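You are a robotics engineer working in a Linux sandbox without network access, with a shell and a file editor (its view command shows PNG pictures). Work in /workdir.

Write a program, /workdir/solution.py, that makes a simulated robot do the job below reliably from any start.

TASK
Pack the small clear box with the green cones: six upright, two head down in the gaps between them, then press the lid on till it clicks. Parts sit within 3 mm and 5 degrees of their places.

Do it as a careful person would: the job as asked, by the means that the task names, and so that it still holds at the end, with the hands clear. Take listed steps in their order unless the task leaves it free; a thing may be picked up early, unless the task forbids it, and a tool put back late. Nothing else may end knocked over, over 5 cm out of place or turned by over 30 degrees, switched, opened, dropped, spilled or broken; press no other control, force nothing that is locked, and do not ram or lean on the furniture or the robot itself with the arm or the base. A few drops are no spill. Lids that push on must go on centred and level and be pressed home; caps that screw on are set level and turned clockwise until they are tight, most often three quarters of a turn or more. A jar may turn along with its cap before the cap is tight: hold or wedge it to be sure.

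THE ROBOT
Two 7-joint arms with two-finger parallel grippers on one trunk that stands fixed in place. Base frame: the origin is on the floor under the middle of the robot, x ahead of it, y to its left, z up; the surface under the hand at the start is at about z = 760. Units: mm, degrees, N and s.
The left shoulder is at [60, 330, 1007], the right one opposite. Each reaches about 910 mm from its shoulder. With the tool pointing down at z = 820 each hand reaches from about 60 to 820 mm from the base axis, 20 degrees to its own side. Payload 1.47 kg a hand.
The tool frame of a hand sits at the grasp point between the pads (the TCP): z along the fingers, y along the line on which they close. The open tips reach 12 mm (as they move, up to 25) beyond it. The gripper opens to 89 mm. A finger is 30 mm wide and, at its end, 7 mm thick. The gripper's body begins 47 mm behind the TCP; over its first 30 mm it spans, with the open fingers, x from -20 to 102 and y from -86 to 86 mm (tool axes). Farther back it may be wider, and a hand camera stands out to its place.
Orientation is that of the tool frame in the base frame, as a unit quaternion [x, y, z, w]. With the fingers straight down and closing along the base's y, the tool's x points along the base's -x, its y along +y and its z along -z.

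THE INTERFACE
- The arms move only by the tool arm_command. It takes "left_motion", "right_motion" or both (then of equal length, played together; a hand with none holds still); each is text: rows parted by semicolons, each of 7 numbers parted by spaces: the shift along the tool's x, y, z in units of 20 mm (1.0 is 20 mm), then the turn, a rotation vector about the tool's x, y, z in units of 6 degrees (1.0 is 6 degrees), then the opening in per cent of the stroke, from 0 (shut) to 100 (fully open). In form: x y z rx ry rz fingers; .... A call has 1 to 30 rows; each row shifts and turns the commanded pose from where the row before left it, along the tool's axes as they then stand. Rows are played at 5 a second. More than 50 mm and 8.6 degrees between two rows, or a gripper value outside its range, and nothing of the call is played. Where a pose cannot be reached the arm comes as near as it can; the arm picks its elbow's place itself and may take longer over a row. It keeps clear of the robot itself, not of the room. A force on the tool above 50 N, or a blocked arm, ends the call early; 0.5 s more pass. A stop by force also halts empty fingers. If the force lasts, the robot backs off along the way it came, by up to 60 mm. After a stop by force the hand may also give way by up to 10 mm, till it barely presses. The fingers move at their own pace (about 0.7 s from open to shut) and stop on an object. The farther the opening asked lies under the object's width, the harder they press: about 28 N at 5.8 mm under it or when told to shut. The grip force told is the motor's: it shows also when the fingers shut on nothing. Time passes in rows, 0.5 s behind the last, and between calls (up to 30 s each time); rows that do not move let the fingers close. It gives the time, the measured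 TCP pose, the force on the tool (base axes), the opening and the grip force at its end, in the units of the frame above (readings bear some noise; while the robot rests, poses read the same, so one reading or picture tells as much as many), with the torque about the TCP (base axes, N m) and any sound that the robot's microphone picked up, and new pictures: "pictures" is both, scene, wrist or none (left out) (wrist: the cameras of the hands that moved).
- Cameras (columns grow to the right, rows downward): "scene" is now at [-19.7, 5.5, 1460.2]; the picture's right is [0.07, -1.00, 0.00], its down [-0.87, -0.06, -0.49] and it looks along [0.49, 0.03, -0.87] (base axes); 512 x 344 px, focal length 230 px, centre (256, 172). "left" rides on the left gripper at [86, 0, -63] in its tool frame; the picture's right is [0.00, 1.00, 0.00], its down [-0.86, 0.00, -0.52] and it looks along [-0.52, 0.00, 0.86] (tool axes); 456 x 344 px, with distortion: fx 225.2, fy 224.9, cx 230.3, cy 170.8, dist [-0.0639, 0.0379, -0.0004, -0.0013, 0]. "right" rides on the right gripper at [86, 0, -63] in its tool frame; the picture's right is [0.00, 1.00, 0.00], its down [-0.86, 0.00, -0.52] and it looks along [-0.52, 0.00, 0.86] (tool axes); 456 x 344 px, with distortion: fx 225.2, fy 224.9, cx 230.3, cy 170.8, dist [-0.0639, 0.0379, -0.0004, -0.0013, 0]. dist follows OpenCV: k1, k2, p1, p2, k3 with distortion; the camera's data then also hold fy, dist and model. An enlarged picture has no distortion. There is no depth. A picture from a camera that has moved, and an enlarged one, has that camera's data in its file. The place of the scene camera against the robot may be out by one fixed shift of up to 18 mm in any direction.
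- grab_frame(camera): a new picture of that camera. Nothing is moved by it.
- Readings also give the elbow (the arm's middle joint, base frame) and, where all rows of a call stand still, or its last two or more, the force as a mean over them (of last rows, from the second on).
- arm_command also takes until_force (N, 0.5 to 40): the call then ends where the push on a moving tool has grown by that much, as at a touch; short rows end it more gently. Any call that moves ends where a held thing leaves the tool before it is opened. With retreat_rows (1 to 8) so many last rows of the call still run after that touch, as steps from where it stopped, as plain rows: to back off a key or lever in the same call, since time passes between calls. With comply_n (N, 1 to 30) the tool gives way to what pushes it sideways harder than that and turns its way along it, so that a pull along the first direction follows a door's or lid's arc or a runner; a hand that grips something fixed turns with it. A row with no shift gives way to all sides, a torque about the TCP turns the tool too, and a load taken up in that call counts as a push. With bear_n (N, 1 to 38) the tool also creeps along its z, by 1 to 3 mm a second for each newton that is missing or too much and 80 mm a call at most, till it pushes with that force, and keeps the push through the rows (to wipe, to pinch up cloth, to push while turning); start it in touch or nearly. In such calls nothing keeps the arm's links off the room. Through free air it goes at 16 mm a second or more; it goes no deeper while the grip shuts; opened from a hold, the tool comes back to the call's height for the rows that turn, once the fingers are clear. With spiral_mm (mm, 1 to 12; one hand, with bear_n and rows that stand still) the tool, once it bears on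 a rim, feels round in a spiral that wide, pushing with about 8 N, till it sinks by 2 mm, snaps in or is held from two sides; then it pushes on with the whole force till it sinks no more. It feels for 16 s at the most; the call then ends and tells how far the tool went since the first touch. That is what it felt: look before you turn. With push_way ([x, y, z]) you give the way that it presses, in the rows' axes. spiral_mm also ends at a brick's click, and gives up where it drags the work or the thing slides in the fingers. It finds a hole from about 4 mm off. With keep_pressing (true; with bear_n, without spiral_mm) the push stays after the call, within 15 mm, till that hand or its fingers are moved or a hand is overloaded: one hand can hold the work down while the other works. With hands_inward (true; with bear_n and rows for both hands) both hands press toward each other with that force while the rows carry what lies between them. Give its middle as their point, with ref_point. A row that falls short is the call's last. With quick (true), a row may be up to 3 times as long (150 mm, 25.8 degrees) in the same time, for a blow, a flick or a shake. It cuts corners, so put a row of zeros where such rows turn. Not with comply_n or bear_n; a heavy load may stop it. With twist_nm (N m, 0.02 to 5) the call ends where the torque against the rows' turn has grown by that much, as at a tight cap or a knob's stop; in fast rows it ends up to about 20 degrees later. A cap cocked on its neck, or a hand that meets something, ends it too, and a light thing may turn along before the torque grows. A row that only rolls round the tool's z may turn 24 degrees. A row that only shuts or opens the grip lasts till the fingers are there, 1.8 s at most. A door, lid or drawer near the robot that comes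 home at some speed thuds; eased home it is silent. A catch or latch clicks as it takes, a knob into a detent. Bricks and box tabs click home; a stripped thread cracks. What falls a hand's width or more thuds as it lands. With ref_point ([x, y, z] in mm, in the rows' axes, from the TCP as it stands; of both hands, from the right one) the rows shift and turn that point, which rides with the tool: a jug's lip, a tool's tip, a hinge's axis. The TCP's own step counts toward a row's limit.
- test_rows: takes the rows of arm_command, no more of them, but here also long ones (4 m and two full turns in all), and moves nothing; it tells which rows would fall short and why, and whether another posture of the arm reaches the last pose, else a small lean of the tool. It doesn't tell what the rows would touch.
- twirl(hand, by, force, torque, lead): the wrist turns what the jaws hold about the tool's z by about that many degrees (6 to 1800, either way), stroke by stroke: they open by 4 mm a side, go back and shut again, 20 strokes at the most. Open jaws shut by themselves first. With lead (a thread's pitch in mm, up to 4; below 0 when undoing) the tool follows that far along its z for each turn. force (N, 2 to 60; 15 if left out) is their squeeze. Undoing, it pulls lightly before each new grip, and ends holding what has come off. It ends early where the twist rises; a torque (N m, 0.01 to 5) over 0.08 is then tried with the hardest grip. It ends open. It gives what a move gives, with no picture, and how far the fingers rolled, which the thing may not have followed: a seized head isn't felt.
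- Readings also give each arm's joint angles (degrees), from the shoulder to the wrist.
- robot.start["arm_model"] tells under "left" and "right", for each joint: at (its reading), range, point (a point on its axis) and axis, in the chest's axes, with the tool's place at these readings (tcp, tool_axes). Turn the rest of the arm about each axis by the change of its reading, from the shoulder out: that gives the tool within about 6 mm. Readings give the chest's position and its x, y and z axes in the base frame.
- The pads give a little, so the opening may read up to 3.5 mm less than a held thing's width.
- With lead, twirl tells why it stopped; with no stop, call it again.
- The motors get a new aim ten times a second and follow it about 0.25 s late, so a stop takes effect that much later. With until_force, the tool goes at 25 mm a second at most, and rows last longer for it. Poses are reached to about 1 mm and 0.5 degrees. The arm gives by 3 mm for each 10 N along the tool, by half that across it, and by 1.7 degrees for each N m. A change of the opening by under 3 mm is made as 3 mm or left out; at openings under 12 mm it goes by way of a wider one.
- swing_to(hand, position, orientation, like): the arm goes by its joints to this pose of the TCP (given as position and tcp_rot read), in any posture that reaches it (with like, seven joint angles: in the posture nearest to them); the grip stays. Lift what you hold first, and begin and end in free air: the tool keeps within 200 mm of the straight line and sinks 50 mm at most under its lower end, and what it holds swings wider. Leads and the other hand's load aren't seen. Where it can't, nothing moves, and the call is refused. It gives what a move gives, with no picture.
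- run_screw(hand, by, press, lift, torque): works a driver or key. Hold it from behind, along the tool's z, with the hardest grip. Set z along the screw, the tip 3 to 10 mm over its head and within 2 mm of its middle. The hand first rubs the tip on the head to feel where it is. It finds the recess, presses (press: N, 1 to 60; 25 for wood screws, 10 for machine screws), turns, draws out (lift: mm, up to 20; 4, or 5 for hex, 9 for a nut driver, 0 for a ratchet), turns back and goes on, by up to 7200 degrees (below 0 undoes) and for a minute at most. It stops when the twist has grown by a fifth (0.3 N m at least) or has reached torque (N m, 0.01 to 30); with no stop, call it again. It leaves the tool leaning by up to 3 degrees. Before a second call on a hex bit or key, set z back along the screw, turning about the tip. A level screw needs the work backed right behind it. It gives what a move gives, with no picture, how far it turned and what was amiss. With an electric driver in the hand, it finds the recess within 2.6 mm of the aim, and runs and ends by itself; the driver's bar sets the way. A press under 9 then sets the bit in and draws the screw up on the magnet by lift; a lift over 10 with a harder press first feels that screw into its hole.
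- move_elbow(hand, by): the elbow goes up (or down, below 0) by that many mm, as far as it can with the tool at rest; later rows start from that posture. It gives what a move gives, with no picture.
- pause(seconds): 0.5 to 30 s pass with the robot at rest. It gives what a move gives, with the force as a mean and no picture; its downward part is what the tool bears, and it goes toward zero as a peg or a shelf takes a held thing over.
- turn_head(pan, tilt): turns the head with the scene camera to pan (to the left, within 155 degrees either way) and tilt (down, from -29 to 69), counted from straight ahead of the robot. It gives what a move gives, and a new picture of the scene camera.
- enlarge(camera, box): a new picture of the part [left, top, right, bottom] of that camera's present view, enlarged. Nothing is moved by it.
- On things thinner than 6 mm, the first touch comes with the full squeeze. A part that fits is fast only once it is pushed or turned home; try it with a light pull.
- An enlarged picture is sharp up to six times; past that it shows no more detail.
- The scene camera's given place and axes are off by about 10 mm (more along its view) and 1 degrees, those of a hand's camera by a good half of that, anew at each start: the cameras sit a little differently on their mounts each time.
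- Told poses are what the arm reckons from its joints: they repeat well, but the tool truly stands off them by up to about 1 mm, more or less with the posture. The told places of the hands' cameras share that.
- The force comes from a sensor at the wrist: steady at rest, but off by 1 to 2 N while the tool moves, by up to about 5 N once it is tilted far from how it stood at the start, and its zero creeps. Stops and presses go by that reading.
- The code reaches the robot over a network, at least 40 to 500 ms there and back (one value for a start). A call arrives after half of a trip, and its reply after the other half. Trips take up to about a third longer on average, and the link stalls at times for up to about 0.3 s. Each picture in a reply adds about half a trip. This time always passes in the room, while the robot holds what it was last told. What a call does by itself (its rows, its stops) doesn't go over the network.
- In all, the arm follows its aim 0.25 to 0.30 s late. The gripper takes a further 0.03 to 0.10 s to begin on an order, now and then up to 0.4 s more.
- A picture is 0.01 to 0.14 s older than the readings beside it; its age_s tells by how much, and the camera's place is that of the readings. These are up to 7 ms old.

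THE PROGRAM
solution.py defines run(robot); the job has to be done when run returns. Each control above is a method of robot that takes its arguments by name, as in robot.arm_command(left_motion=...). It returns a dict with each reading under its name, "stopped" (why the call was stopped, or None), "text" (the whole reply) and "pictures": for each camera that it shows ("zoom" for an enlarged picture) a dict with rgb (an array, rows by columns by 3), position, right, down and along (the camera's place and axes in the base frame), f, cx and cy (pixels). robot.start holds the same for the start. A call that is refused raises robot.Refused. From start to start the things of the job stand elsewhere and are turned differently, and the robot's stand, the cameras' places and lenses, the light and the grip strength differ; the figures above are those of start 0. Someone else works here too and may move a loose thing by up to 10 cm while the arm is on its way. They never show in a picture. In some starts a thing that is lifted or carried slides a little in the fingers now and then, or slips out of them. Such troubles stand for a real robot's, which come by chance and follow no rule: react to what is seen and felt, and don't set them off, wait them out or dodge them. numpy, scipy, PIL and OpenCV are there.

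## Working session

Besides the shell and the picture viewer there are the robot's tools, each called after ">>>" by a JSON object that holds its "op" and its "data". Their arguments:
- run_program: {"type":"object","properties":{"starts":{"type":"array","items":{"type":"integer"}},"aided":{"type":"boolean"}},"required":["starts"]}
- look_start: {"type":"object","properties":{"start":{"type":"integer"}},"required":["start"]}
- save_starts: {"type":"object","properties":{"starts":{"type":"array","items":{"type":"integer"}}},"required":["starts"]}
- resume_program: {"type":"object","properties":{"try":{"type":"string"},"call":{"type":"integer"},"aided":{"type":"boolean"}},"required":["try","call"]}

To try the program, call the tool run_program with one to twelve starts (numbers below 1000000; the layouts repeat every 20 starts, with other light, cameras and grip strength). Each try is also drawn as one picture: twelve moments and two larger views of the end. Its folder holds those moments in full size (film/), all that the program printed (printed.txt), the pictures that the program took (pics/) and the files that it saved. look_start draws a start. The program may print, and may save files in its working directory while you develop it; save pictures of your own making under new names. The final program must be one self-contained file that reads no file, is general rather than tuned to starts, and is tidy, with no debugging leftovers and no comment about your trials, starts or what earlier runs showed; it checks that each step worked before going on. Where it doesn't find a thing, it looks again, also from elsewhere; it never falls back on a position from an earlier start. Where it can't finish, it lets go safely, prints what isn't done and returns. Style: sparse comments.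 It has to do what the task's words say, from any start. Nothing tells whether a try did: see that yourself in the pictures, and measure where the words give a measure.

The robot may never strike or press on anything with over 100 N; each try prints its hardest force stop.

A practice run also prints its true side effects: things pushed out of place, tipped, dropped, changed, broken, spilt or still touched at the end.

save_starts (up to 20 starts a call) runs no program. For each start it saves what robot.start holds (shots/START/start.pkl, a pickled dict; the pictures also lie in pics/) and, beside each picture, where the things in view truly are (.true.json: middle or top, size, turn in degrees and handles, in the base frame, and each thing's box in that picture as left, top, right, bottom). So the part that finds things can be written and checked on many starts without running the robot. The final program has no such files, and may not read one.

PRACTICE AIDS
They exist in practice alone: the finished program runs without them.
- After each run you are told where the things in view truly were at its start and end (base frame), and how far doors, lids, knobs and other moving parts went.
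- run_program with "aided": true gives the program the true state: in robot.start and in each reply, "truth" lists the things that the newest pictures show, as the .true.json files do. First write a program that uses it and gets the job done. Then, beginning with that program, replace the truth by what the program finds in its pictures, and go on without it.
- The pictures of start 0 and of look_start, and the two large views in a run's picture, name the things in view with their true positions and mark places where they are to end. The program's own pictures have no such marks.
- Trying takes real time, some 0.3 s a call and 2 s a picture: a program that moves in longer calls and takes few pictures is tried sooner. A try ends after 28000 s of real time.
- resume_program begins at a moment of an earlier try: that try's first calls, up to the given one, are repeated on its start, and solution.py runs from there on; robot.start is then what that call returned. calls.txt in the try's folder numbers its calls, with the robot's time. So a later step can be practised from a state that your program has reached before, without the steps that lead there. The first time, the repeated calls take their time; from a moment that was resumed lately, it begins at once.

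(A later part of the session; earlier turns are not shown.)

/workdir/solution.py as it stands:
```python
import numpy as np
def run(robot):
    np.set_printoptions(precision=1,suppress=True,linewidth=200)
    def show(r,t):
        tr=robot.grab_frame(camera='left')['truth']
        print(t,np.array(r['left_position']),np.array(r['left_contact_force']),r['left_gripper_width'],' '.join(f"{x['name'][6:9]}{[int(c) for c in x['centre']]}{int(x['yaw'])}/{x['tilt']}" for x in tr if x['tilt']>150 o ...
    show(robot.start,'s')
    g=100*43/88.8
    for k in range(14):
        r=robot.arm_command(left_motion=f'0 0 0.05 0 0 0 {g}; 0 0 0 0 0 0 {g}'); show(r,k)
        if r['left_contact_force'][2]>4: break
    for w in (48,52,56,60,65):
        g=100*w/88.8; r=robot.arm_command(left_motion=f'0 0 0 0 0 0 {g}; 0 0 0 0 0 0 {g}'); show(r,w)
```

```bash
cd /workdir && cat build.sh && wc -l src/* && cat src/a_head.py src/b_view.py
```

```text
#!/bin/sh
cd /workdir; python - "$@" <<'P'
import glob,sys
parts=[open(f).read().strip('\n') for f in sorted(glob.glob('src/[a-z]_*.py'))]
text='\n\n\n'.join(parts)+'\n'
for extra in sys.argv[1:]: text+=open(extra).read()
open('solution.py','w').write(text); compile(text,'solution.py','exec'); print(text.count('\n'),'lines')
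P
  170 src/a_head.py
  453 src/b_view.py
  199 src/c_arm.py
  306 src/d_table.py
  615 src/e_job.py
 1743 total
"""Packs eight incense cones into the small clear box and snaps the lid on.

A hand pose is [x, y, z, yaw, tilt, roll]; at zero angles the fingers point down and the hand camera is on the
robot's side. Tilt turns the hand about the line on which the fingers close. Units: mm, degrees, N.
"""
from copy import copy

import cv2
import numpy as np
from scipy.ndimage import map_coordinates
from scipy.spatial import ConvexHull
from scipy.spatial.transform import Rotation

UP = np.array([0.0, 0.0, 1.0])
FLIP = np.diag([-1.0, 1.0, -1.0])
STROKE = 88.8
TABLE = 760.0

CONE_LENGTH, BASE_RADIUS, TIP_RADIUS = 40.0, 10.4, 4.0
TAPER = np.degrees(np.arctan((BASE_RADIUS - TIP_RADIUS) / CONE_LENGTH))
PITCH = 23.0
SLOTS = [(u * PITCH, v * PITCH) for u, v in ((1, 0.5), (0, 0.5), (-1, 0.5), (1, -0.5), (-1, -0.5), (0, -0.5))]
GAPS = [(-0.5 * PITCH, 0.0), (0.5 * PITCH, 0.0)]

# Heights over the table and half sizes.
FLOOR, RIM, JIG_TOP, LID_HEIGHT, LID_RESTING = 9.5, 38.0, 18.0, 21.0, 34.5
BOX_HALF, JIG_HALF, LID_HALF = (38.0, 26.5), (53.0, 41.0), (40.0, 28.5)
LEAFLET_GAP, LEAFLET_RISE, LEAFLET_HEIGHT = 62.0, 1.4, 275.0


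class Trouble(Exception):
    """A step went wrong; a new look and another try may mend it."""


def unit(v):
    return np.asarray(v, float) / np.linalg.norm(v)


def wrap(angle, period=360.0):
    return (angle + period / 2) % period - period / 2


def heading(yaw):
    return np.array([np.cos(np.radians(yaw)), np.sin(np.radians(yaw)), 0.0])


def azimuth(v):
    return np.degrees(np.arctan2(v[1], v[0]))


def angle_between(a, b):
    return np.degrees(np.arccos(np.clip(unit(a) @ unit(b), -1, 1)))


def attitude(pose):
    return Rotation.from_euler('ZYX', np.asarray(pose)[..., 3:] * [1, -1, 1], degrees=True).as_matrix() @ FLIP


def pose_at(point, tool_point, yaw, tilt, roll=0.0):
    """The hand pose that brings a point of the tool frame to a point of the base frame."""
    pose = np.array([0, 0, 0, yaw, tilt, roll], float)
    pose[:3] = point - attitude(pose) @ tool_point
    return pose


def pose_of(hand, near_yaw):
    angles = Rotation.from_matrix(hand.axes @ FLIP).as_euler('ZYX', degrees=True) * [1, -1, 1]
    angles[0] = near_yaw + wrap(angles[0] - near_yaw)
    return np.concatenate([hand.origin, angles])


def raised(pose, by):
    return pose + np.array([0, 0, by, 0, 0, 0.0])


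def grid(xs, ys, zs):
    return np.stack(np.meshgrid(xs, ys, zs), -1).reshape(-1, 3).astype(float)


class Frame:
    """A rigid placement: an origin and a matrix whose columns are the axes."""

    def __init__(self, origin, axes):
        self.origin, self.axes = np.array(origin, float), np.array(axes, float)

    @classmethod
    def level(cls, origin, yaw):
        return cls(origin, np.column_stack([heading(yaw), heading(yaw + 90), UP]))

    @classmethod
    def along(cls, origin, z):
        z = unit(z)
        x = unit(np.cross(UP if abs(z[2]) < 0.9 else [0, 1, 0], z))
        return cls(origin, np.column_stack([x, np.cross(z, x), z]))

    @classmethod
    def of_hand(cls, pose):
        return cls(pose[:3], attitude(pose))

    @property
    def yaw(self):
        return azimuth(self.axes[:, 0])

    @property
    def z(self):
        return self.axes[:, 2]

    def out(self, points):
        return np.asarray(points, float) @ self.axes.T + self.origin

    def into(self, points):
        return (np.asarray(points, float) - self.origin) @ self.axes

    def __mul__(self, inner):
        return Frame(self.out(inner.origin), self.axes @ inner.axes)

    def inverse(self):
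        return Frame(-self.origin @ self.axes, self.axes.T)

    def moved(self, shift, turn=(0, 0, 0)):
        """Shifted and turned about its own origin, along the outer axes."""
        return Frame(self.origin + shift, Rotation.from_rotvec(turn, degrees=True).as_matrix() @ self.axes)


# A cone is a Frame with its origin in the middle of the wide end and z towards the tip.

def cone_radius(station):
    return BASE_RADIUS + (TIP_RADIUS - BASE_RADIUS) * station / CONE_LENGTH


def cone_middle(cone):
    return cone.out([0, 0, CONE_LENGTH / 2])


def standing_cone(foot):
    return Frame.along(foot, UP)


def lying_cone(spot, yaw):
    """A cone on its side with its middle over the spot and its tip towards yaw."""
    cos, sin = np.cos(np.radians(TAPER)), np.sin(np.radians(TAPER))
    axis = heading(yaw) * cos - UP * sin
    return Frame.along(spot + UP * cone_radius(CONE_LENGTH / 2) * cos - axis * CONE_LENGTH / 2, axis)


def stands(cone):
    return cone.z[2] > 0.98


def apart(cone, other):
    return np.linalg.norm(cone_middle(cone) - cone_middle(other))


def ring(radius, z, count=32):
    a = np.linspace(0, 2 * np.pi, count, endpoint=False)
    return np.column_stack([radius * np.cos(a), radius * np.sin(a), np.full(count, z)])


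def rounded(half, corner, z):
    arc = np.radians(np.linspace(0, 90, 7))
    quarter = np.column_stack([half[0] - corner + corner * np.cos(arc), half[1] - corner + corner * np.sin(arc)])
    flat = np.vstack([quarter * [x, y] for x in (1, -1) for y in (1, -1)])
    return np.column_stack([flat, np.full(len(flat), z)])


CONE_SHELL = np.vstack([ring(r, z) for r, z in ((9.2, 0), (10.35, 1.1), (7.45, 20), (4.4, 38.2), (3.3, 40))])
CONE_SKIN = np.vstack([ring(cone_radius(z), z, 16) for z in np.linspace(0, CONE_LENGTH, 21)])
LID_SHELL = np.vstack([rounded((39.6, 28.4), 11.0, 0), rounded((39.6, 28.4), 11.0, 3), rounded((35.8, 24.4), 7.2, 21)])
LID_LINE = rounded((34.85, 23.8), 6.3, 20.7)
RIM_LINE = rounded((37.35, 25.85), 8.5, RIM)
GREEN, PALE, BRIGHT = np.array([[-0.8, 1.0, -0.2], [-0.5, 0.5, 0.5], [0.0, 0.6, 0.0]], np.float32)
CLOTH_HUE = np.array([-0.62, -0.22])    # log ratios of green to red and to blue; gives the white balance


def nudge(change):
    return Frame(change[:3], Rotation.from_rotvec(change[3:6], degrees=True).as_matrix())


def told_camera(picture):
    axes = np.column_stack([picture['right'], picture['down'], picture['along']])
    return Frame(picture['position'], Rotation.from_matrix(axes).as_matrix())


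def blur(image, sigma):
    return cv2.GaussianBlur(np.asarray(image, np.float32), (0, 0), sigma)


def sample(image, pixels):
    return map_coordinates(image, [pixels[..., 1], pixels[..., 0]], order=1)


def ramp(values, low, high):
    return np.clip((values - low) / (high - low), 0, 1)


class View:
    """A picture, its camera, and which of its pixels are of use."""

    def __init__(self, picture, mount_error=np.zeros(6), cast=(0.0, 0.0)):
        self.rgb = blur(picture['rgb'], 0.7)
        self.size = np.array(self.rgb.shape[1::-1])
        self.f, self.centre = picture['f'], np.array([picture['cx'], picture['cy']]) - 0.5
        self.told = told_camera(picture)
        self.camera = self.told * nudge(mount_error)
        self.usable = np.pad(np.ones(self.size[::-1] - 4, np.float32), 2)
        red, green, blue = np.log(self.rgb + 8).transpose(2, 0, 1)
        hues = np.stack([green - red, green - blue], -1)
        cloth = hues[(hues[..., 0] < -0.42) & (hues[..., 1] < 0.0) & (self.rgb[..., 0] > 60)]
        self.cast = np.median(cloth, 0) - CLOTH_HUE if len(cloth) > 0.03 * green.size else cast
        self.over_red, self.over_blue = (hues - self.cast).transpose(2, 0, 1)

    def project(self, points):
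        seen = self.camera.into(points)
        return seen[..., :2] * self.f / np.maximum(seen[..., 2:], 10) + self.centre

    def on_level(self, pixels, z):
        flat = (np.asarray(pixels, float) - self.centre) / self.f
        rays = np.concatenate([flat, np.ones_like(flat[..., :1])], -1) @ self.camera.axes.T
        return self.camera.origin + rays * (z - self.camera.origin[2]) / np.minimum(rays[..., 2:], -0.02)

    def scale(self, points):
        """Pixels for each mm at the points."""
        return self.f / max(np.mean(self.camera.into(points)[..., 2]), 30)

    def hull(self, points):
        return ConvexHull(self.project(points))

    def paint(self, points, margin=0.0):
        """The mask of a convex shape, grown by a margin in mm."""
        corners = self.project(points)[:, None] + ring(margin * self.scale(points), 0, 8)[:, :2]
        corners = cv2.convexHull(np.round(corners.reshape(-1, 2) * 8).astype(np.int32))
        return cv2.fillConvexPoly(np.zeros(self.size[::-1], np.float32), corners, 1.0, cv2.LINE_8, 3)

    def without(self, shapes, margin=0.0):
        view = copy(self)
        for points in shapes:
            view.usable = view.usable * (1 - self.paint(points, margin))
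        return view

    def shows(self, points):
        return sample(self.usable, self.project(points)) > 0.9

    def share(self, mask, points):
        """The share of a convex shape's usable pixels that a mask covers."""
        painted = self.paint(points) * self.usable
        return np.sum(mask * painted) / max(painted.sum(), 1)

    def ridges(self, scale, softness):
        """Where thin pale lines run."""
        pale = self.rgb @ PALE
        return blur(np.clip(blur(pale, 0.4 * scale) - blur(pale, 1.5 * scale), 0, 6), softness * scale)

    def green(self):
        return np.minimum(ramp(self.over_red, -0.12, 0.0), ramp(self.over_red + self.over_blue, 0.3, 0.55))

    def faint_green(self):
        """Green as it looks through the wall of the box, too."""
        return np.minimum(ramp(self.over_red, -0.12, 0.0), ramp(self.over_red + self.over_blue, 0.1, 0.2))

    def wood(self):
        warm = np.minimum(ramp(self.over_red, -0.65, -0.5), ramp(self.over_red, -0.05, -0.13))
        return np.minimum(warm, ramp(self.over_blue, 0.15, 0.3))

    def cloth(self):
        return np.minimum(ramp(self.over_red, -0.3, -0.45), ramp(self.over_blue, 0.25, 0.1))

    def pale(self):
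        grey = np.minimum(ramp(self.over_red, -0.43, -0.31), ramp(self.over_blue, 0.35, 0.2))
        return np.minimum(grey, ramp(self.rgb[..., 1], 55, 75))


def walk(hull, count):
    """Evenly spaced points on a convex outline and the outward normals there."""
    corners = hull.points[np.append(hull.vertices, hull.vertices[0])]
    run = np.concatenate([[0], np.cumsum(np.linalg.norm(np.diff(corners, axis=0), axis=1))])
    at = (np.arange(count) + 0.5) * run[-1] / count
    points = np.column_stack([np.interp(at, run, corners[:, 0]), np.interp(at, run, corners[:, 1])])
    way = np.roll(points, -1, 0) - np.roll(points, 1, 0)
    return points, way[:, ::-1] * [1, -1] / np.linalg.norm(way, axis=1, keepdims=True)


def beads(line, count):
    """Evenly spaced points on a level, closed line."""
    return np.column_stack([walk(ConvexHull(line[:, :2]), count)[0], np.full(count, line[0, 2])])


class Outline:
    """The outline of a convex shape in one view: a step in a colour or, with a width, a thin line."""
    COUNT = 120

    def __init__(self, view, image, shell, width=0.0):
        self.view, self.image, self.shell, self.width = view, image, shell, width

    def trace(self, frame, reach):
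        points = frame.out(self.shell)
        self.scale, self.middle = self.view.scale(points), self.view.project(points.mean(0))
        pixels, normals = walk(self.view.hull(points), self.COUNT)
        reach = max(reach * self.scale, 2.5)
        steps = np.linspace(-reach, reach, int(6 * reach) | 1)
        lines = pixels[:, None] + steps[:, None] * normals[:, None]
        side = normals[:, None] * max(self.width * self.scale, 1.6)
        if self.width:
            inner, middle, outer = (sample(self.image, lines + k * side) for k in (-1, 0, 1))
            answer = middle - (inner + outer) / 2 - 0.25 * np.abs(inner - outer)
        else:
            answer = sample(self.image, lines - side / 2) - sample(self.image, lines + side / 2)
        best = np.argmax(answer * (1 - 0.5 * (steps / reach) ** 2), 1)
        rows = np.arange(self.COUNT)
        for _ in range(3):
            around = np.clip(best[:, None] + [-1, 0, 1], 0, len(steps) - 1)
            best = around[rows, np.argmax(answer[rows[:, None], around], 1)]
        self.pixels = lines[rows, best]
        self.visible = np.minimum(sample(self.view.usable, pixels), sample(self.view.usable, self.pixels)) > 0.9
        self.weights = ramp(answer[rows, best], 3, 13) * self.visible * (np.abs(steps[best]) < reach)

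    def misses(self, frame):
        """The traced pixels' distances from the shape's outline, in units of their usual scatter."""
        sides = self.view.hull(frame.out(self.shell)).equations
        return np.max(self.pixels @ sides[:, :2].T + sides[:, 2], 1) / max(0.25 * self.scale, 0.5)

    def agreement(self, frame):
        found = (np.abs(self.misses(frame)) < 2.2) & (self.weights > 0.2)
        return found.sum() / max(self.visible.sum(), 0.3 * self.COUNT)


def descend(residuals, change):
    for _ in range(4):
        now = residuals(change)
        slopes = np.column_stack([residuals(change + 0.01 * e) - now for e in np.eye(len(change))]) / 0.01
        step = np.linalg.lstsq(slopes, now, rcond=None)[0]
        trials = (change - share * step for share in (1, 0.4, 0.1))
        change = next((trial for trial in trials if np.sum(residuals(trial) ** 2) < now @ now), change)
    return change


def settle(outlines, place, doubt, change, lenience):
    """The change, of about the size of doubt, for which place(change) puts the shapes on the traced pixels."""
    def residuals(trial):
        frame = place(trial)
        misses = np.concatenate([outline.misses(frame) for outline in outlines])
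        damped = np.sign(misses) * lenience * np.sqrt(np.log1p((misses / lenience) ** 2))
        return np.concatenate([trial / doubt, 0.6 * damped * np.concatenate([o.weights for o in outlines])])

    return descend(residuals, change)


def fit(outlines, place, doubt, reach):
    """The frame in which the shapes lie on their outlines, and the share of these that agrees with it."""
    change = np.zeros(len(doubt))
    for span in (reach, max(0.6 * reach, 1.0), max(0.3 * reach, 1.0), 1.0):
        for outline in outlines:
            outline.trace(place(change), span)
        change = settle(outlines, place, doubt, change, 1.2 * span)
    frame = place(change)
    return frame, np.mean([outline.agreement(frame) for outline in outlines])


def sliding(frame):
    """Placements by a shift and a turn about the vertical."""
    return lambda change: frame.moved(change[:3], UP * change[3])


def floating(frame, pivot, hand):
    """Placements by a shift and a turn about a pivot, both along the hand's axes."""
    def place(change):
        middle = Frame(frame.out(pivot), frame.axes).moved(hand.axes @ change[:3], hand.axes @ change[3:])
        return middle * Frame(-np.asarray(pivot), np.eye(3))
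    return place


def rim_outline(view):
    return Outline(view, view.rgb @ PALE, RIM_LINE, 1.3)


def cone_outlines(view):
    return [Outline(view, view.rgb @ GREEN, CONE_SHELL)]


def lid_outlines(view, squash=1.0):
    pale = view.rgb @ PALE
    return [Outline(view, pale, LID_SHELL * squash), Outline(view, pale, LID_LINE * squash, 1.5)]


def find_rim(view, box, radius, turns):
    """Searches round a guess for the box's rim; gives the box, the agreement and the traced outline."""
    middle = box.out(UP * RIM)
    ridge, line = view.ridges(view.scale(box.origin), 0.9), beads(RIM_LINE, 48)
    steps = np.arange(-radius, radius + 1, 2)
    sight = middle - view.camera.origin
    shifts = np.vstack([grid(steps, steps, [0]) + share * sight for share in (-0.045, 0, 0.045)])
    guesses = []
    for turn in turns:
        scores = sample(ridge, view.project(shifts[:, None] + box.moved(0, UP * turn).out(line))).mean(1)
        guesses.append((scores.max(), box.moved(shifts[np.argmax(scores)], UP * turn)))
    found = []
    for _, guess in sorted(guesses, key=lambda item: -item[0])[:3]:
        outline = rim_outline(view)
        rim, agreement = fit([outline], sliding(guess), [0.04 * np.linalg.norm(sight)] * 3 + [4], 3.0)
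        spot = view.on_level(view.project(rim.out(UP * RIM)), middle[2]) - UP * RIM
        found.append((Frame(spot, rim.axes), agreement, outline))
    return max(found, key=lambda item: item[1])


def calibrate(outlines, box, box_doubt, mount_doubt):
    """From traced rims: the box, the error of the camera's mount, and the agreement in each view."""
    def place(change):
        for outline in outlines:
            outline.view.camera = outline.view.told * nudge(change[4:])
        return sliding(box)(change)

    def off_centre(change):
        middle = place(change).out(UP * RIM)
        return np.concatenate([change / doubt] + [o.view.project(middle) - o.middle for o in outlines])

    doubt = np.concatenate([box_doubt, np.repeat(mount_doubt, 3)])
    change = descend(off_centre, np.zeros(10))
    for lenience in (30, 8, 2):
        change = settle(outlines, place, doubt, change, lenience)
    frame = place(change)
    return frame, change[4:], [outline.agreement(frame) for outline in outlines]


def jig_spots(view):
    """Places where something of the jig's size and colour lies on the cloth, likeliest first."""
    xs, ys = np.arange(100, 1000, 4), np.arange(-700, 700, 4)
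    points = grid(xs, ys, [TABLE + JIG_TOP]).reshape(len(ys), len(xs), 3)
    wood, cloth = (sample(mask, view.project(points)) for mask in (view.wood(), view.cloth()))
    radius = 4 * np.hypot(*np.mgrid[-24:25, -24:25])
    inner, outer = (part / part.sum() for part in (1.0 * (radius < 48), 1.0 * (radius > 70) * (radius < 96)))
    score = cv2.filter2D(wood, -1, inner) * cv2.filter2D(cloth, -1, outer) - cv2.filter2D(wood, -1, outer) / 2
    spots = []
    while score.max() > 0.05 and len(spots) < 5:
        spots.append(points[np.unravel_index(np.argmax(score), score.shape)] - UP * JIG_TOP)
        score[np.linalg.norm(points - spots[-1], axis=2) < 70] = 0
    return spots


def in_jig(view, box):
    return sample(view.wood(), view.project(box.out(rounded((46, 34), 1, JIG_TOP)))).mean() > 0.4


def leaflet_gap(view, box):
    """How far behind the box's middle the cloth ends at the leaflet's foot."""
    vs = np.arange(48, 170)
    points = box.out(grid(np.arange(-120, 121, 8), vs, [0])).reshape(len(vs), -1, 3)
    cloth = np.convolve(sample(view.cloth(), view.project(points)).mean(1), np.ones(12) / 12, 'same')
    return vs[6 + np.argmax(np.append(cloth[6:-6] < 0.2, True))] - 6.0


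def best_match(view, evidence, window, shell, guess, height):
    """Slides a guess over the table to where its mask gathers most evidence; gives that sum and the frame."""
    corners = view.project(guess.out(shell))
    corner = np.floor(corners.min(0))
    size = np.ceil(corners.max(0) - corner).astype(int) + 1
    outline = cv2.convexHull(np.round((corners - corner) * 8).astype(np.int32))
    stamp = cv2.fillConvexPoly(np.zeros(size[::-1], np.float32), outline, 1.0, cv2.LINE_8, 3)
    low, high = window
    part = np.pad(evidence, size[::-1, None])[low[1]:high[1] + 2 * size[1], low[0]:high[0] + 2 * size[0]]
    _, score, _, at = cv2.minMaxLoc(cv2.matchTemplate(part, stamp, cv2.TM_CCORR))
    middle = corners.mean(0)
    ends = view.on_level([middle, middle + at + low - size - corner], guess.origin[2] + height)
    return score, guess.moved(ends[1] - ends[0])


def find_things(view, mask, shell, outlines, kinds, height, level):
    """Explains a mask's patches by things on the table; kinds(spot) lists groups of guesses for one there."""
    evidence = ((2 * mask - 1) * view.usable).astype(np.float32)
    count, labels, boxes, centres = cv2.connectedComponentsWithStats((blur(evidence, 1) > 0.2).astype(np.uint8))
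    found = []
    for patch in 1 + np.argsort(-boxes[1:, 4]):
        area = 0.2 * np.ptp(shell[:, 0]) * np.ptp(shell[:, 1])
        if boxes[patch, 4] < area * view.scale(view.on_level(centres[patch], level)) ** 2:
            continue
        for _ in range(4):
            pixels = np.argwhere((labels == patch) & (evidence > 0))[:, ::-1]
            spot = view.on_level(pixels.mean(0), level + height) - UP * height if len(pixels) else None
            if spot is None or len(pixels) < area * view.scale(spot) ** 2:
                break
            window, fits = (pixels.min(0), pixels.max(0)), []
            for guesses in kinds(spot):
                _, guess = max((best_match(view, evidence, window, shell, g, height) for g in guesses),
                               key=lambda match: match[0])
                fits.append(fit(outlines(view), sliding(guess), [4, 4, 0.3, 8], 3.0))
            thing, agreement = max(fits, key=lambda item: item[1] + 0.06 * stands(item[0]))
            painted = view.paint(thing.out(shell))
            if agreement > 0.5 and np.sum(evidence * painted) > 0.05 * painted.sum():
                found.append((thing, agreement))
                view = view.without([thing.out(shell)], 1.0)
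            evidence = evidence * (1 - view.paint(thing.out(shell), 1.5))
    return found


def find_cones(view, level):
    def kinds(spot):
        return [standing_cone(spot)], [lying_cone(spot, yaw) for yaw in range(0, 360, 15)]
    return find_things(view, view.green(), CONE_SHELL, cone_outlines, kinds, 12.0, level)


def find_lids(view, level):
    def kinds(spot):
        return [[Frame.level(spot, yaw) for yaw in range(0, 180, 6)]]
    return find_things(view, view.pale(), LID_SHELL, lid_outlines, kinds, 10.0, level)


def cone_at(view, guess, others):
    """The cone that a view from above shows within a few mm of a guess in the box, or None."""
    green, upright = view.green(), stands(guess)
    if view.share(green, guess.out(CONE_SHELL)) < 0.5:
        return None
    outlines = [Outline(view, view.rgb @ BRIGHT + 20 * green, ring(3.9, 39.3) if upright else ring(10.1, 0.7))]
    if upright:
        clear = view.without([other.out(CONE_SHELL) for other in others], 0.6)
        outlines.append(Outline(clear, 50 * ramp(view.over_red + view.over_blue, 0.15, 0.6), CONE_SHELL))
    fits = [fit(outlines, sliding(guess.moved(shift)), [1.5, 1.5, 0.1, 1], 1.8) for shift in ring(1.6, 0, 5)]
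    cone, agreement = max(fits, key=lambda item: item[1])
    return cone if agreement > 0.5 and view.share(green, cone.out(CONE_SHELL)) > 0.75 else None


def search(misfit, points, centre, spread):
    """Placements of the points, shifted and turned from a frame by up to the spread, with the least misfit."""
    def cost(changes):
        turns = Rotation.from_rotvec(changes[:, 3:], degrees=True).as_matrix()
        return misfit(centre.out(points @ turns.transpose(0, 2, 1) + changes[:, None, :3]))

    random = np.random.default_rng(0)
    trials = random.uniform(-1, 1, (30000, 6)) * spread
    best = trials[np.argsort(np.concatenate([cost(part) for part in np.split(trials, 10)]))[:80]]
    for size in np.geomspace(7, 0.7, 12):
        trials = best[:, None] + random.normal(size=(80, 30, 6)) * size * [1, 1, 1, 2, 2, 2]
        trials[:, 0] = best
        costs = cost(trials.reshape(-1, 6)).reshape(80, 30)
        best = trials[np.arange(80), np.argmin(costs, 1)]
    found = []
    for change in best[np.argsort(costs.min(1))]:
        frame = centre * nudge(change)
        if all(np.linalg.norm(frame.out(points) - other.out(points), axis=1).max() > 7 for other in found):
            found.append(frame)
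    return found[:4]


def unexplained(view, cones, region):
    """The pixels of green patches in a convex region that none of the cones accounts for."""
    known = view.without([cone.out(CONE_SHELL) for cone in cones], 2.0)
    size = int(3 * view.scale(region)) | 1
    patches = (view.green() * known.usable * view.paint(region) > 0.5).astype(np.uint8)
    pixels = np.argwhere(cv2.morphologyEx(patches, cv2.MORPH_OPEN, np.ones((size, size), np.uint8)))[:, ::-1]
    return pixels if len(pixels) > 30 * view.scale(region) ** 2 else pixels[:0]


def find_stray(views, cones, region, sunk):
    """A cone, lying in any way, that explains green patches in several views; sunk(points) tells how deep in
    other things points are."""
    stations = np.linspace(4, 36, 7)
    radii = cone_radius(stations)
    inner = np.minimum(radii, CONE_LENGTH / 2 - np.abs(stations - CONE_LENGTH / 2)) - 1
    axis = np.outer(stations - CONE_LENGTH / 2, UP)
    clues = []
    for view in views:
        size = int(3 * view.scale(region)) | 1
        green = ((view.faint_green() > 0.5) | (view.usable < 0.5)).astype(np.uint8)
        green = cv2.morphologyEx(green, cv2.MORPH_CLOSE, np.ones((size, size), np.uint8))
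        depth = cv2.distanceTransform(green, cv2.DIST_L2, 3) - cv2.distanceTransform(1 - green, cv2.DIST_L2, 3)
        pixels = unexplained(view, cones, region)
        clues.append((view, depth, pixels[::len(pixels) // 40 + 1]))
    if sum(len(pixels) > 0 for _, _, pixels in clues) < 2:
        return None

    def misfit(points):
        total = np.mean(np.clip(sunk(points, inner), 0, 5) ** 2, 1)
        for view, depth, pixels in clues:
            at, scale = view.project(points), view.f / view.camera.into(points)[..., 2]
            total += np.mean(np.clip(inner - sample(depth, at) / scale, 0, 5) ** 2, 1)
            if len(pixels):
                gaps = np.linalg.norm(pixels[:, None, None] - at, axis=3) / scale - radii
                total += np.mean(np.clip(gaps.min(2), 0, 5) ** 2, 0)
        return total

    spots = [view.on_level(pixels, TABLE + 28) for view, _, pixels in clues if len(pixels)]
    centre = Frame(np.median(np.vstack(spots), 0), np.eye(3))
    outlines = [cone_outlines(view.without([cone.out(CONE_SHELL) for cone in cones], 1.0))[0] for view in views]
    fits = []
    for guess in search(misfit, axis, centre, [35, 35, 32, 150, 150, 150]):
        place = floating(guess.moved(-guess.z * CONE_LENGTH / 2), UP * CONE_LENGTH / 2, centre)
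        cone, agreement = fit(outlines, place, [2, 2, 2, 7, 7, 7], 3.5)
        fits.append((agreement - 0.02 * misfit(cone_middle(cone) + (axis @ cone.axes.T)[None])[0], cone))
    quality, cone = max(fits, key=lambda item: item[0])
    return cone if quality > -0.3 else None


def find_lid_near(views, guess, box):
    """The lid, lying in any way, within a short fall from a level guess; also the agreement of its outlines."""
    ridges = []
    for view in views:
        scale = view.scale(box.origin)
        rim = view.paint(box.out(RIM_LINE), 2.5) - view.paint(box.out(RIM_LINE * [0.93, 0.9, 1]))
        ridges.append(view.ridges(scale, 1.2) * (1 - 0.8 * blur(rim, scale)) * view.usable)
    lines = np.vstack([beads(LID_LINE, 28), beads(rounded((39.2, 28.0), 10.5, 1.5), 28)])

    def misfit(points):
        return -sum(sample(ridge, view.project(points)).mean(1) for view, ridge in zip(views, ridges))

    outlines = [outline for view in views for outline in lid_outlines(view)]
    fits = [fit(outlines, floating(lid, UP * 10, box), [2, 2, 2, 4, 4, 4], 3.5)
            for lid in search(misfit, lines, guess, [35, 35, 22, 35, 35, 30])]
    return max(fits, key=lambda item: item[1])


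class Eye:
    """A camera that gives enlarged pictures of chosen places."""

    def __init__(self, robot, name):
        self.robot, self.name = robot, name
        self.whole = View(robot.start['pictures'][name])
        self.error, self.cast = np.zeros(6), self.whole.cast

    def look(self, points, told):
        self.whole.camera = told * nudge(self.error)
        pixels = np.clip(self.whole.project(points), 0, self.whole.size)
        middle, half = (pixels.min(0) + pixels.max(0)) / 2, np.maximum(np.ptp(pixels, axis=0) / 2 + 5, 25)
        box = np.clip([middle - half, middle + half], 0, self.whole.size).astype(int).ravel().tolist()
        view = View(self.robot.enlarge(camera=self.name, box=box)['pictures']['zoom'], self.error, self.cast)
        self.cast = view.cast
        return view
```

```bash
cd /workdir && cat src/c_arm.py
```

```text
UPRIGHT_POSTURE = [0.0, -47.0, 0.0, 141.0, 0.0, 88.0, -165.0]


def finger_reach(opening):
    """How far the finger tips stand beyond the TCP."""
    return np.interp(opening, [0, 18, 36, 53, 71, 89], [24.9, 25.3, 24.5, 22.3, 18.5, 12.3])


def hand_shape(narrow, wide):
    """Points on the hand while its opening stays in a range, and the sideways room that each one needs."""
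    tip = max(finger_reach(narrow), finger_reach(wide))
    across = np.linspace(-15, 15, 11)
    inner, outer = narrow / 2, wide / 2

    def both(low, high, count):
        ys = np.linspace(low, high, count)
        return np.concatenate([ys, -ys])

    parts = [(grid(across, both(inner, outer + 7, 5), [tip]), 1.0),
             (grid([-15, 15], both(inner, outer + 7, 5), tip - np.arange(3, 28, 3)), 1.0),
             (grid(0.6 * across[::2], both(inner + 7, outer + 13.5, 4), [tip - 7.8]), 1.0),
             (grid([-9, 0, 9], both(inner + 7, outer + 13.5, 3), tip - np.array([11, 14, 18, 22])), 1.5),
             (grid([-19, 0, 19], both(inner + 5, outer + 22, 3), tip - np.array([32, 45])), 6.0),
             (grid([-20, 0, 20], both(10, outer + 42, 5), [-40, -55]), 8.0),
             (grid([-38, 0, 38], np.linspace(-54, 54, 5), [-60, -90, -120]), 14.0),
             (grid([70, 86, 103], [-14, 0, 14], [-45, -63, -82]), 10.0),
             (np.vstack([ring(60, z, 8) for z in (-160, -210, -260, -300)]), 25.0)]
    return np.vstack([p for p, _ in parts]), np.concatenate([np.full(len(p), room) for p, room in parts])


def finger_shapes(opening):
    tip, inner = finger_reach(opening), opening / 2
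    blade = grid([-15, 14.5], [inner, inner + 7.5], [tip, tip - 60])
    knuckle = np.vstack([grid([-9, 9], [inner + 3, inner + 14], [tip - 7.8]),
                         grid([-19, 19], [inner + 3, inner + 22], [tip - 50])])
    return [shape * [1, side, 1] for shape in (blade, knuckle) for side in (1, -1)]


class Arm:
    def __init__(self, robot, side):
        self.robot, self.side = robot, side
        start = robot.start
        model = start['arm_model'][side]
        chest = Frame(start['chest position'], np.transpose(start['chest axes']))
        self.model_joints = np.array(model['at'], float)
        self.model_tool = chest * Frame(model['tcp'], np.transpose(model['tool_axes']))
        self.limits = np.array(model['range'], float)
        self.joint_points = chest.out(model['point'])
        self.joint_axes = np.array([unit(chest.axes @ axis) for axis in model['axis']])
        self.sign = 1 if side == 'left' else -1
        self.parking = np.array([300.0, 380.0 * self.sign, 1050.0, 20.0 * self.sign, 0.0, 0.0])
        self.aim = np.zeros(6)
        self.read(start)
        self.aim, self.parked_joints = self.pose.copy(), self.joints
        self.opening = STROKE
        self.load = self.load_shell = None      # the held thing in the tool frame, and its shape
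        self.load_width = 0.0
        self.drift = np.array([-0.4, 0.0])      # how far ahead and to the left of their aim its cones end
        self.heard = ''
        self.eye = Eye(robot, side)
        self.mount = self.frame.inverse() * self.eye.whole.told
        self.calibrated = False

    def read(self, reply):
        axes = Rotation.from_quat(reply[self.side + '_tcp_rot']).as_matrix()
        self.pose = pose_of(Frame(reply[self.side + '_position'], axes), self.aim[3])
        self.joints = np.array(reply[self.side + '_joint angles'], float)
        self.force = np.array(reply[self.side + '_contact_force'], float)
        self.width = reply[self.side + '_gripper_width']
        self.squeeze = reply[self.side + '_grip_force']

    @property
    def frame(self):
        return Frame.of_hand(self.pose)

    def grips(self):
        return self.width > self.opening + 1.0

    def look(self, points):
        """A picture of the points, with the fingers masked; its hand is the tool frame at that moment."""
        view = self.eye.look(points, self.frame * self.mount)
        view.hand = view.told * self.mount.inverse()
        return view.without([view.hand.out(shape) for shape in finger_shapes(self.width)])

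    def yaws(self, yaw, period=360.0):
        """The yaws equal to the given one, up to the period, that the wrist may be able to take."""
        return self.sign * np.arange((self.sign * yaw + 70) % period - 70, 345, period)

    def forward(self, joints):
        count = len(joints)
        axes, shift = np.tile(np.eye(3), (count, 1, 1)), np.zeros((count, 3))
        points, ways = [], []
        for k, (point, way) in enumerate(zip(self.joint_points, self.joint_axes)):
            points.append(axes @ point + shift)
            ways.append(axes @ way)
            turn = Rotation.from_rotvec(np.outer(joints[:, k] - self.model_joints[k], way), degrees=True)
            axes = axes @ turn.as_matrix()
            shift = points[-1] - axes @ point
        tcp = axes @ self.model_tool.origin + shift
        jacobian = np.stack([np.hstack([np.cross(w, tcp - p) / 250, w]) for p, w in zip(points, ways)], -1)
        return tcp, axes @ self.model_tool.axes, jacobian

    def strain(self, poses):
        """How awkward each pose is for the arm: 0 at ease, infinite out of reach."""
        poses = np.atleast_2d(poses)
        joints = np.tile(self.parked_joints, (len(poses), 1))
        for share in np.minimum(np.arange(1, 37) / 26, 1):
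            goal = self.parking + share * (poses - self.parking)
            tcp, axes, jacobian = self.forward(joints)
            turn = Rotation.from_matrix(attitude(goal) @ axes.transpose(0, 2, 1)).as_rotvec()
            miss = np.hstack([(goal[:, :3] - tcp) / 250, turn])
            pull = np.radians(self.parked_joints - joints) * [0.1, 0.03, 0.1, 0, 0.03, 0, 0]
            across = jacobian.transpose(0, 2, 1)
            rest = miss[..., None] - jacobian @ pull[..., None]
            change = pull + (across @ np.linalg.solve(jacobian @ across + 0.002 * np.eye(6), rest))[..., 0]
            joints = np.clip(joints + np.clip(np.degrees(change), -20, 20), *self.limits.T)
        spare = np.minimum(joints - self.limits[:, 0], self.limits[:, 1] - joints)
        cost = np.sum((np.maximum(30 - spare, 0) / [12, 12, 12, 25, 12, 12, 12]) ** 2, 1)
        cost += (np.maximum(60 - joints[:, 3], 0) / 12) ** 2 + (np.maximum(20 - joints[:, 5], 0) / 30) ** 2
        return np.where((np.linalg.norm(miss, axis=1) < 0.008) & (joints[:, 3] > 32), cost, np.inf)

    def rows(self, way):
        rows, last = [], self.aim
        for pose in way:
            axes = attitude(last)
            turn = Rotation.from_matrix(axes.T @ attitude(pose)).as_rotvec(degrees=True)
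            rows.append([*((pose[:3] - last[:3]) @ axes / 20), *(turn / 6), 100 * self.opening / STROKE])
            last = pose
        return {self.side + '_motion': '; '.join(' '.join(f'{x:.5f}' for x in row) for row in rows)}

    def subdivide(self, path, step, turn):
        way, last = [], self.aim
        for pose in path:
            change = pose - last
            count = int(np.ceil(max(np.linalg.norm(change[:3]) / step, np.linalg.norm(change[3:]) / turn, 0.1)))
            way += [last + change * (k + 1) / count for k in range(count)]
            last = pose
        return way

    def reaches(self, *paths):
        poses = [path[k] for path in paths for k in np.unique(np.linspace(0, len(path) - 1, 5).round().astype(int))]
        try:
            return 'fall short' not in self.robot.test_rows(**self.rows(self.subdivide(poses, 500, 100)))['text']
        except self.robot.Refused:
            return False

    def move(self, path, step=45.0, touch=None, rest=0, bearing=False):
        """Moves through the poses; returns True where it was ended by a touch of the given force."""
        way = self.subdivide(path, step, 8.0)
        way += [way[-1]] * rest
        options = {'until_force': touch} if touch else {}
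        while way:
            part, way = way[:30], way[30:]
            reply = self.robot.arm_command(**self.rows(part), **options)
            first, self.aim = self.aim, part[-1].copy()
            self.read(reply)
            self.heard += ' ' + str(reply.get('heard') or '')
            why = reply['stopped'] or ''
            if self.load is not None and ('left the tool' in why or not self.grips()):
                self.aim = self.pose.copy()
                raise Trouble('the held thing left the fingers')
            if 'as much as was asked' in why:
                line = np.vstack([np.linspace(a, b, 40) for a, b in zip([first] + part, part)])
                self.aim = line[np.argmin(np.linalg.norm(line - self.pose, axis=1))]
                return True
            if why or 'out of reach' in reply['text']:
                self.aim = self.pose.copy()
                if 'left the tool' not in why:
                    raise Trouble(f'the {self.side} arm did not get through: {why or "out of reach"}')
                way = self.subdivide(part[np.argmin(np.linalg.norm(part - self.pose, axis=1)):], step, 8.0) + way
        if not bearing:
            far = np.linalg.norm(self.pose[:3] - self.aim[:3]) > 3
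            self.aim += (self.pose - self.aim) * (1.0 if far else 0.2)
        return False

    def unwind(self):
        """Takes the parking pose with the elbow over the shoulder, from where the arm reaches best."""
        turn = Rotation.from_matrix(attitude(self.parking)).as_quat()
        self.aim = self.parking.copy()
        try:
            self.read(self.robot.swing_to(hand=self.side, position=self.parking[:3].tolist(),
                                          orientation=turn.tolist(), like=UPRIGHT_POSTURE))
        except self.robot.Refused:
            pass
        self.aim, self.parked_joints = self.pose.copy(), self.joints

    def set_opening(self, opening):
        self.opening = min(opening, STROKE)
        self.move([self.aim], rest=1, bearing=True)

    def lower(self, goal, touch=3.0, last=12.0):
        """Goes straight down, taking the arm's play out on the way; returns True on a touch."""
        if self.aim[2] - goal[2] > last + 4:
            if self.move([raised(goal, last)], step=5, touch=touch):
                return True
            goal = goal + 0.7 * (self.aim - self.pose) * [1, 1, 1, 0, 0, 0]
        return self.move([goal], step=2, touch=touch)
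```

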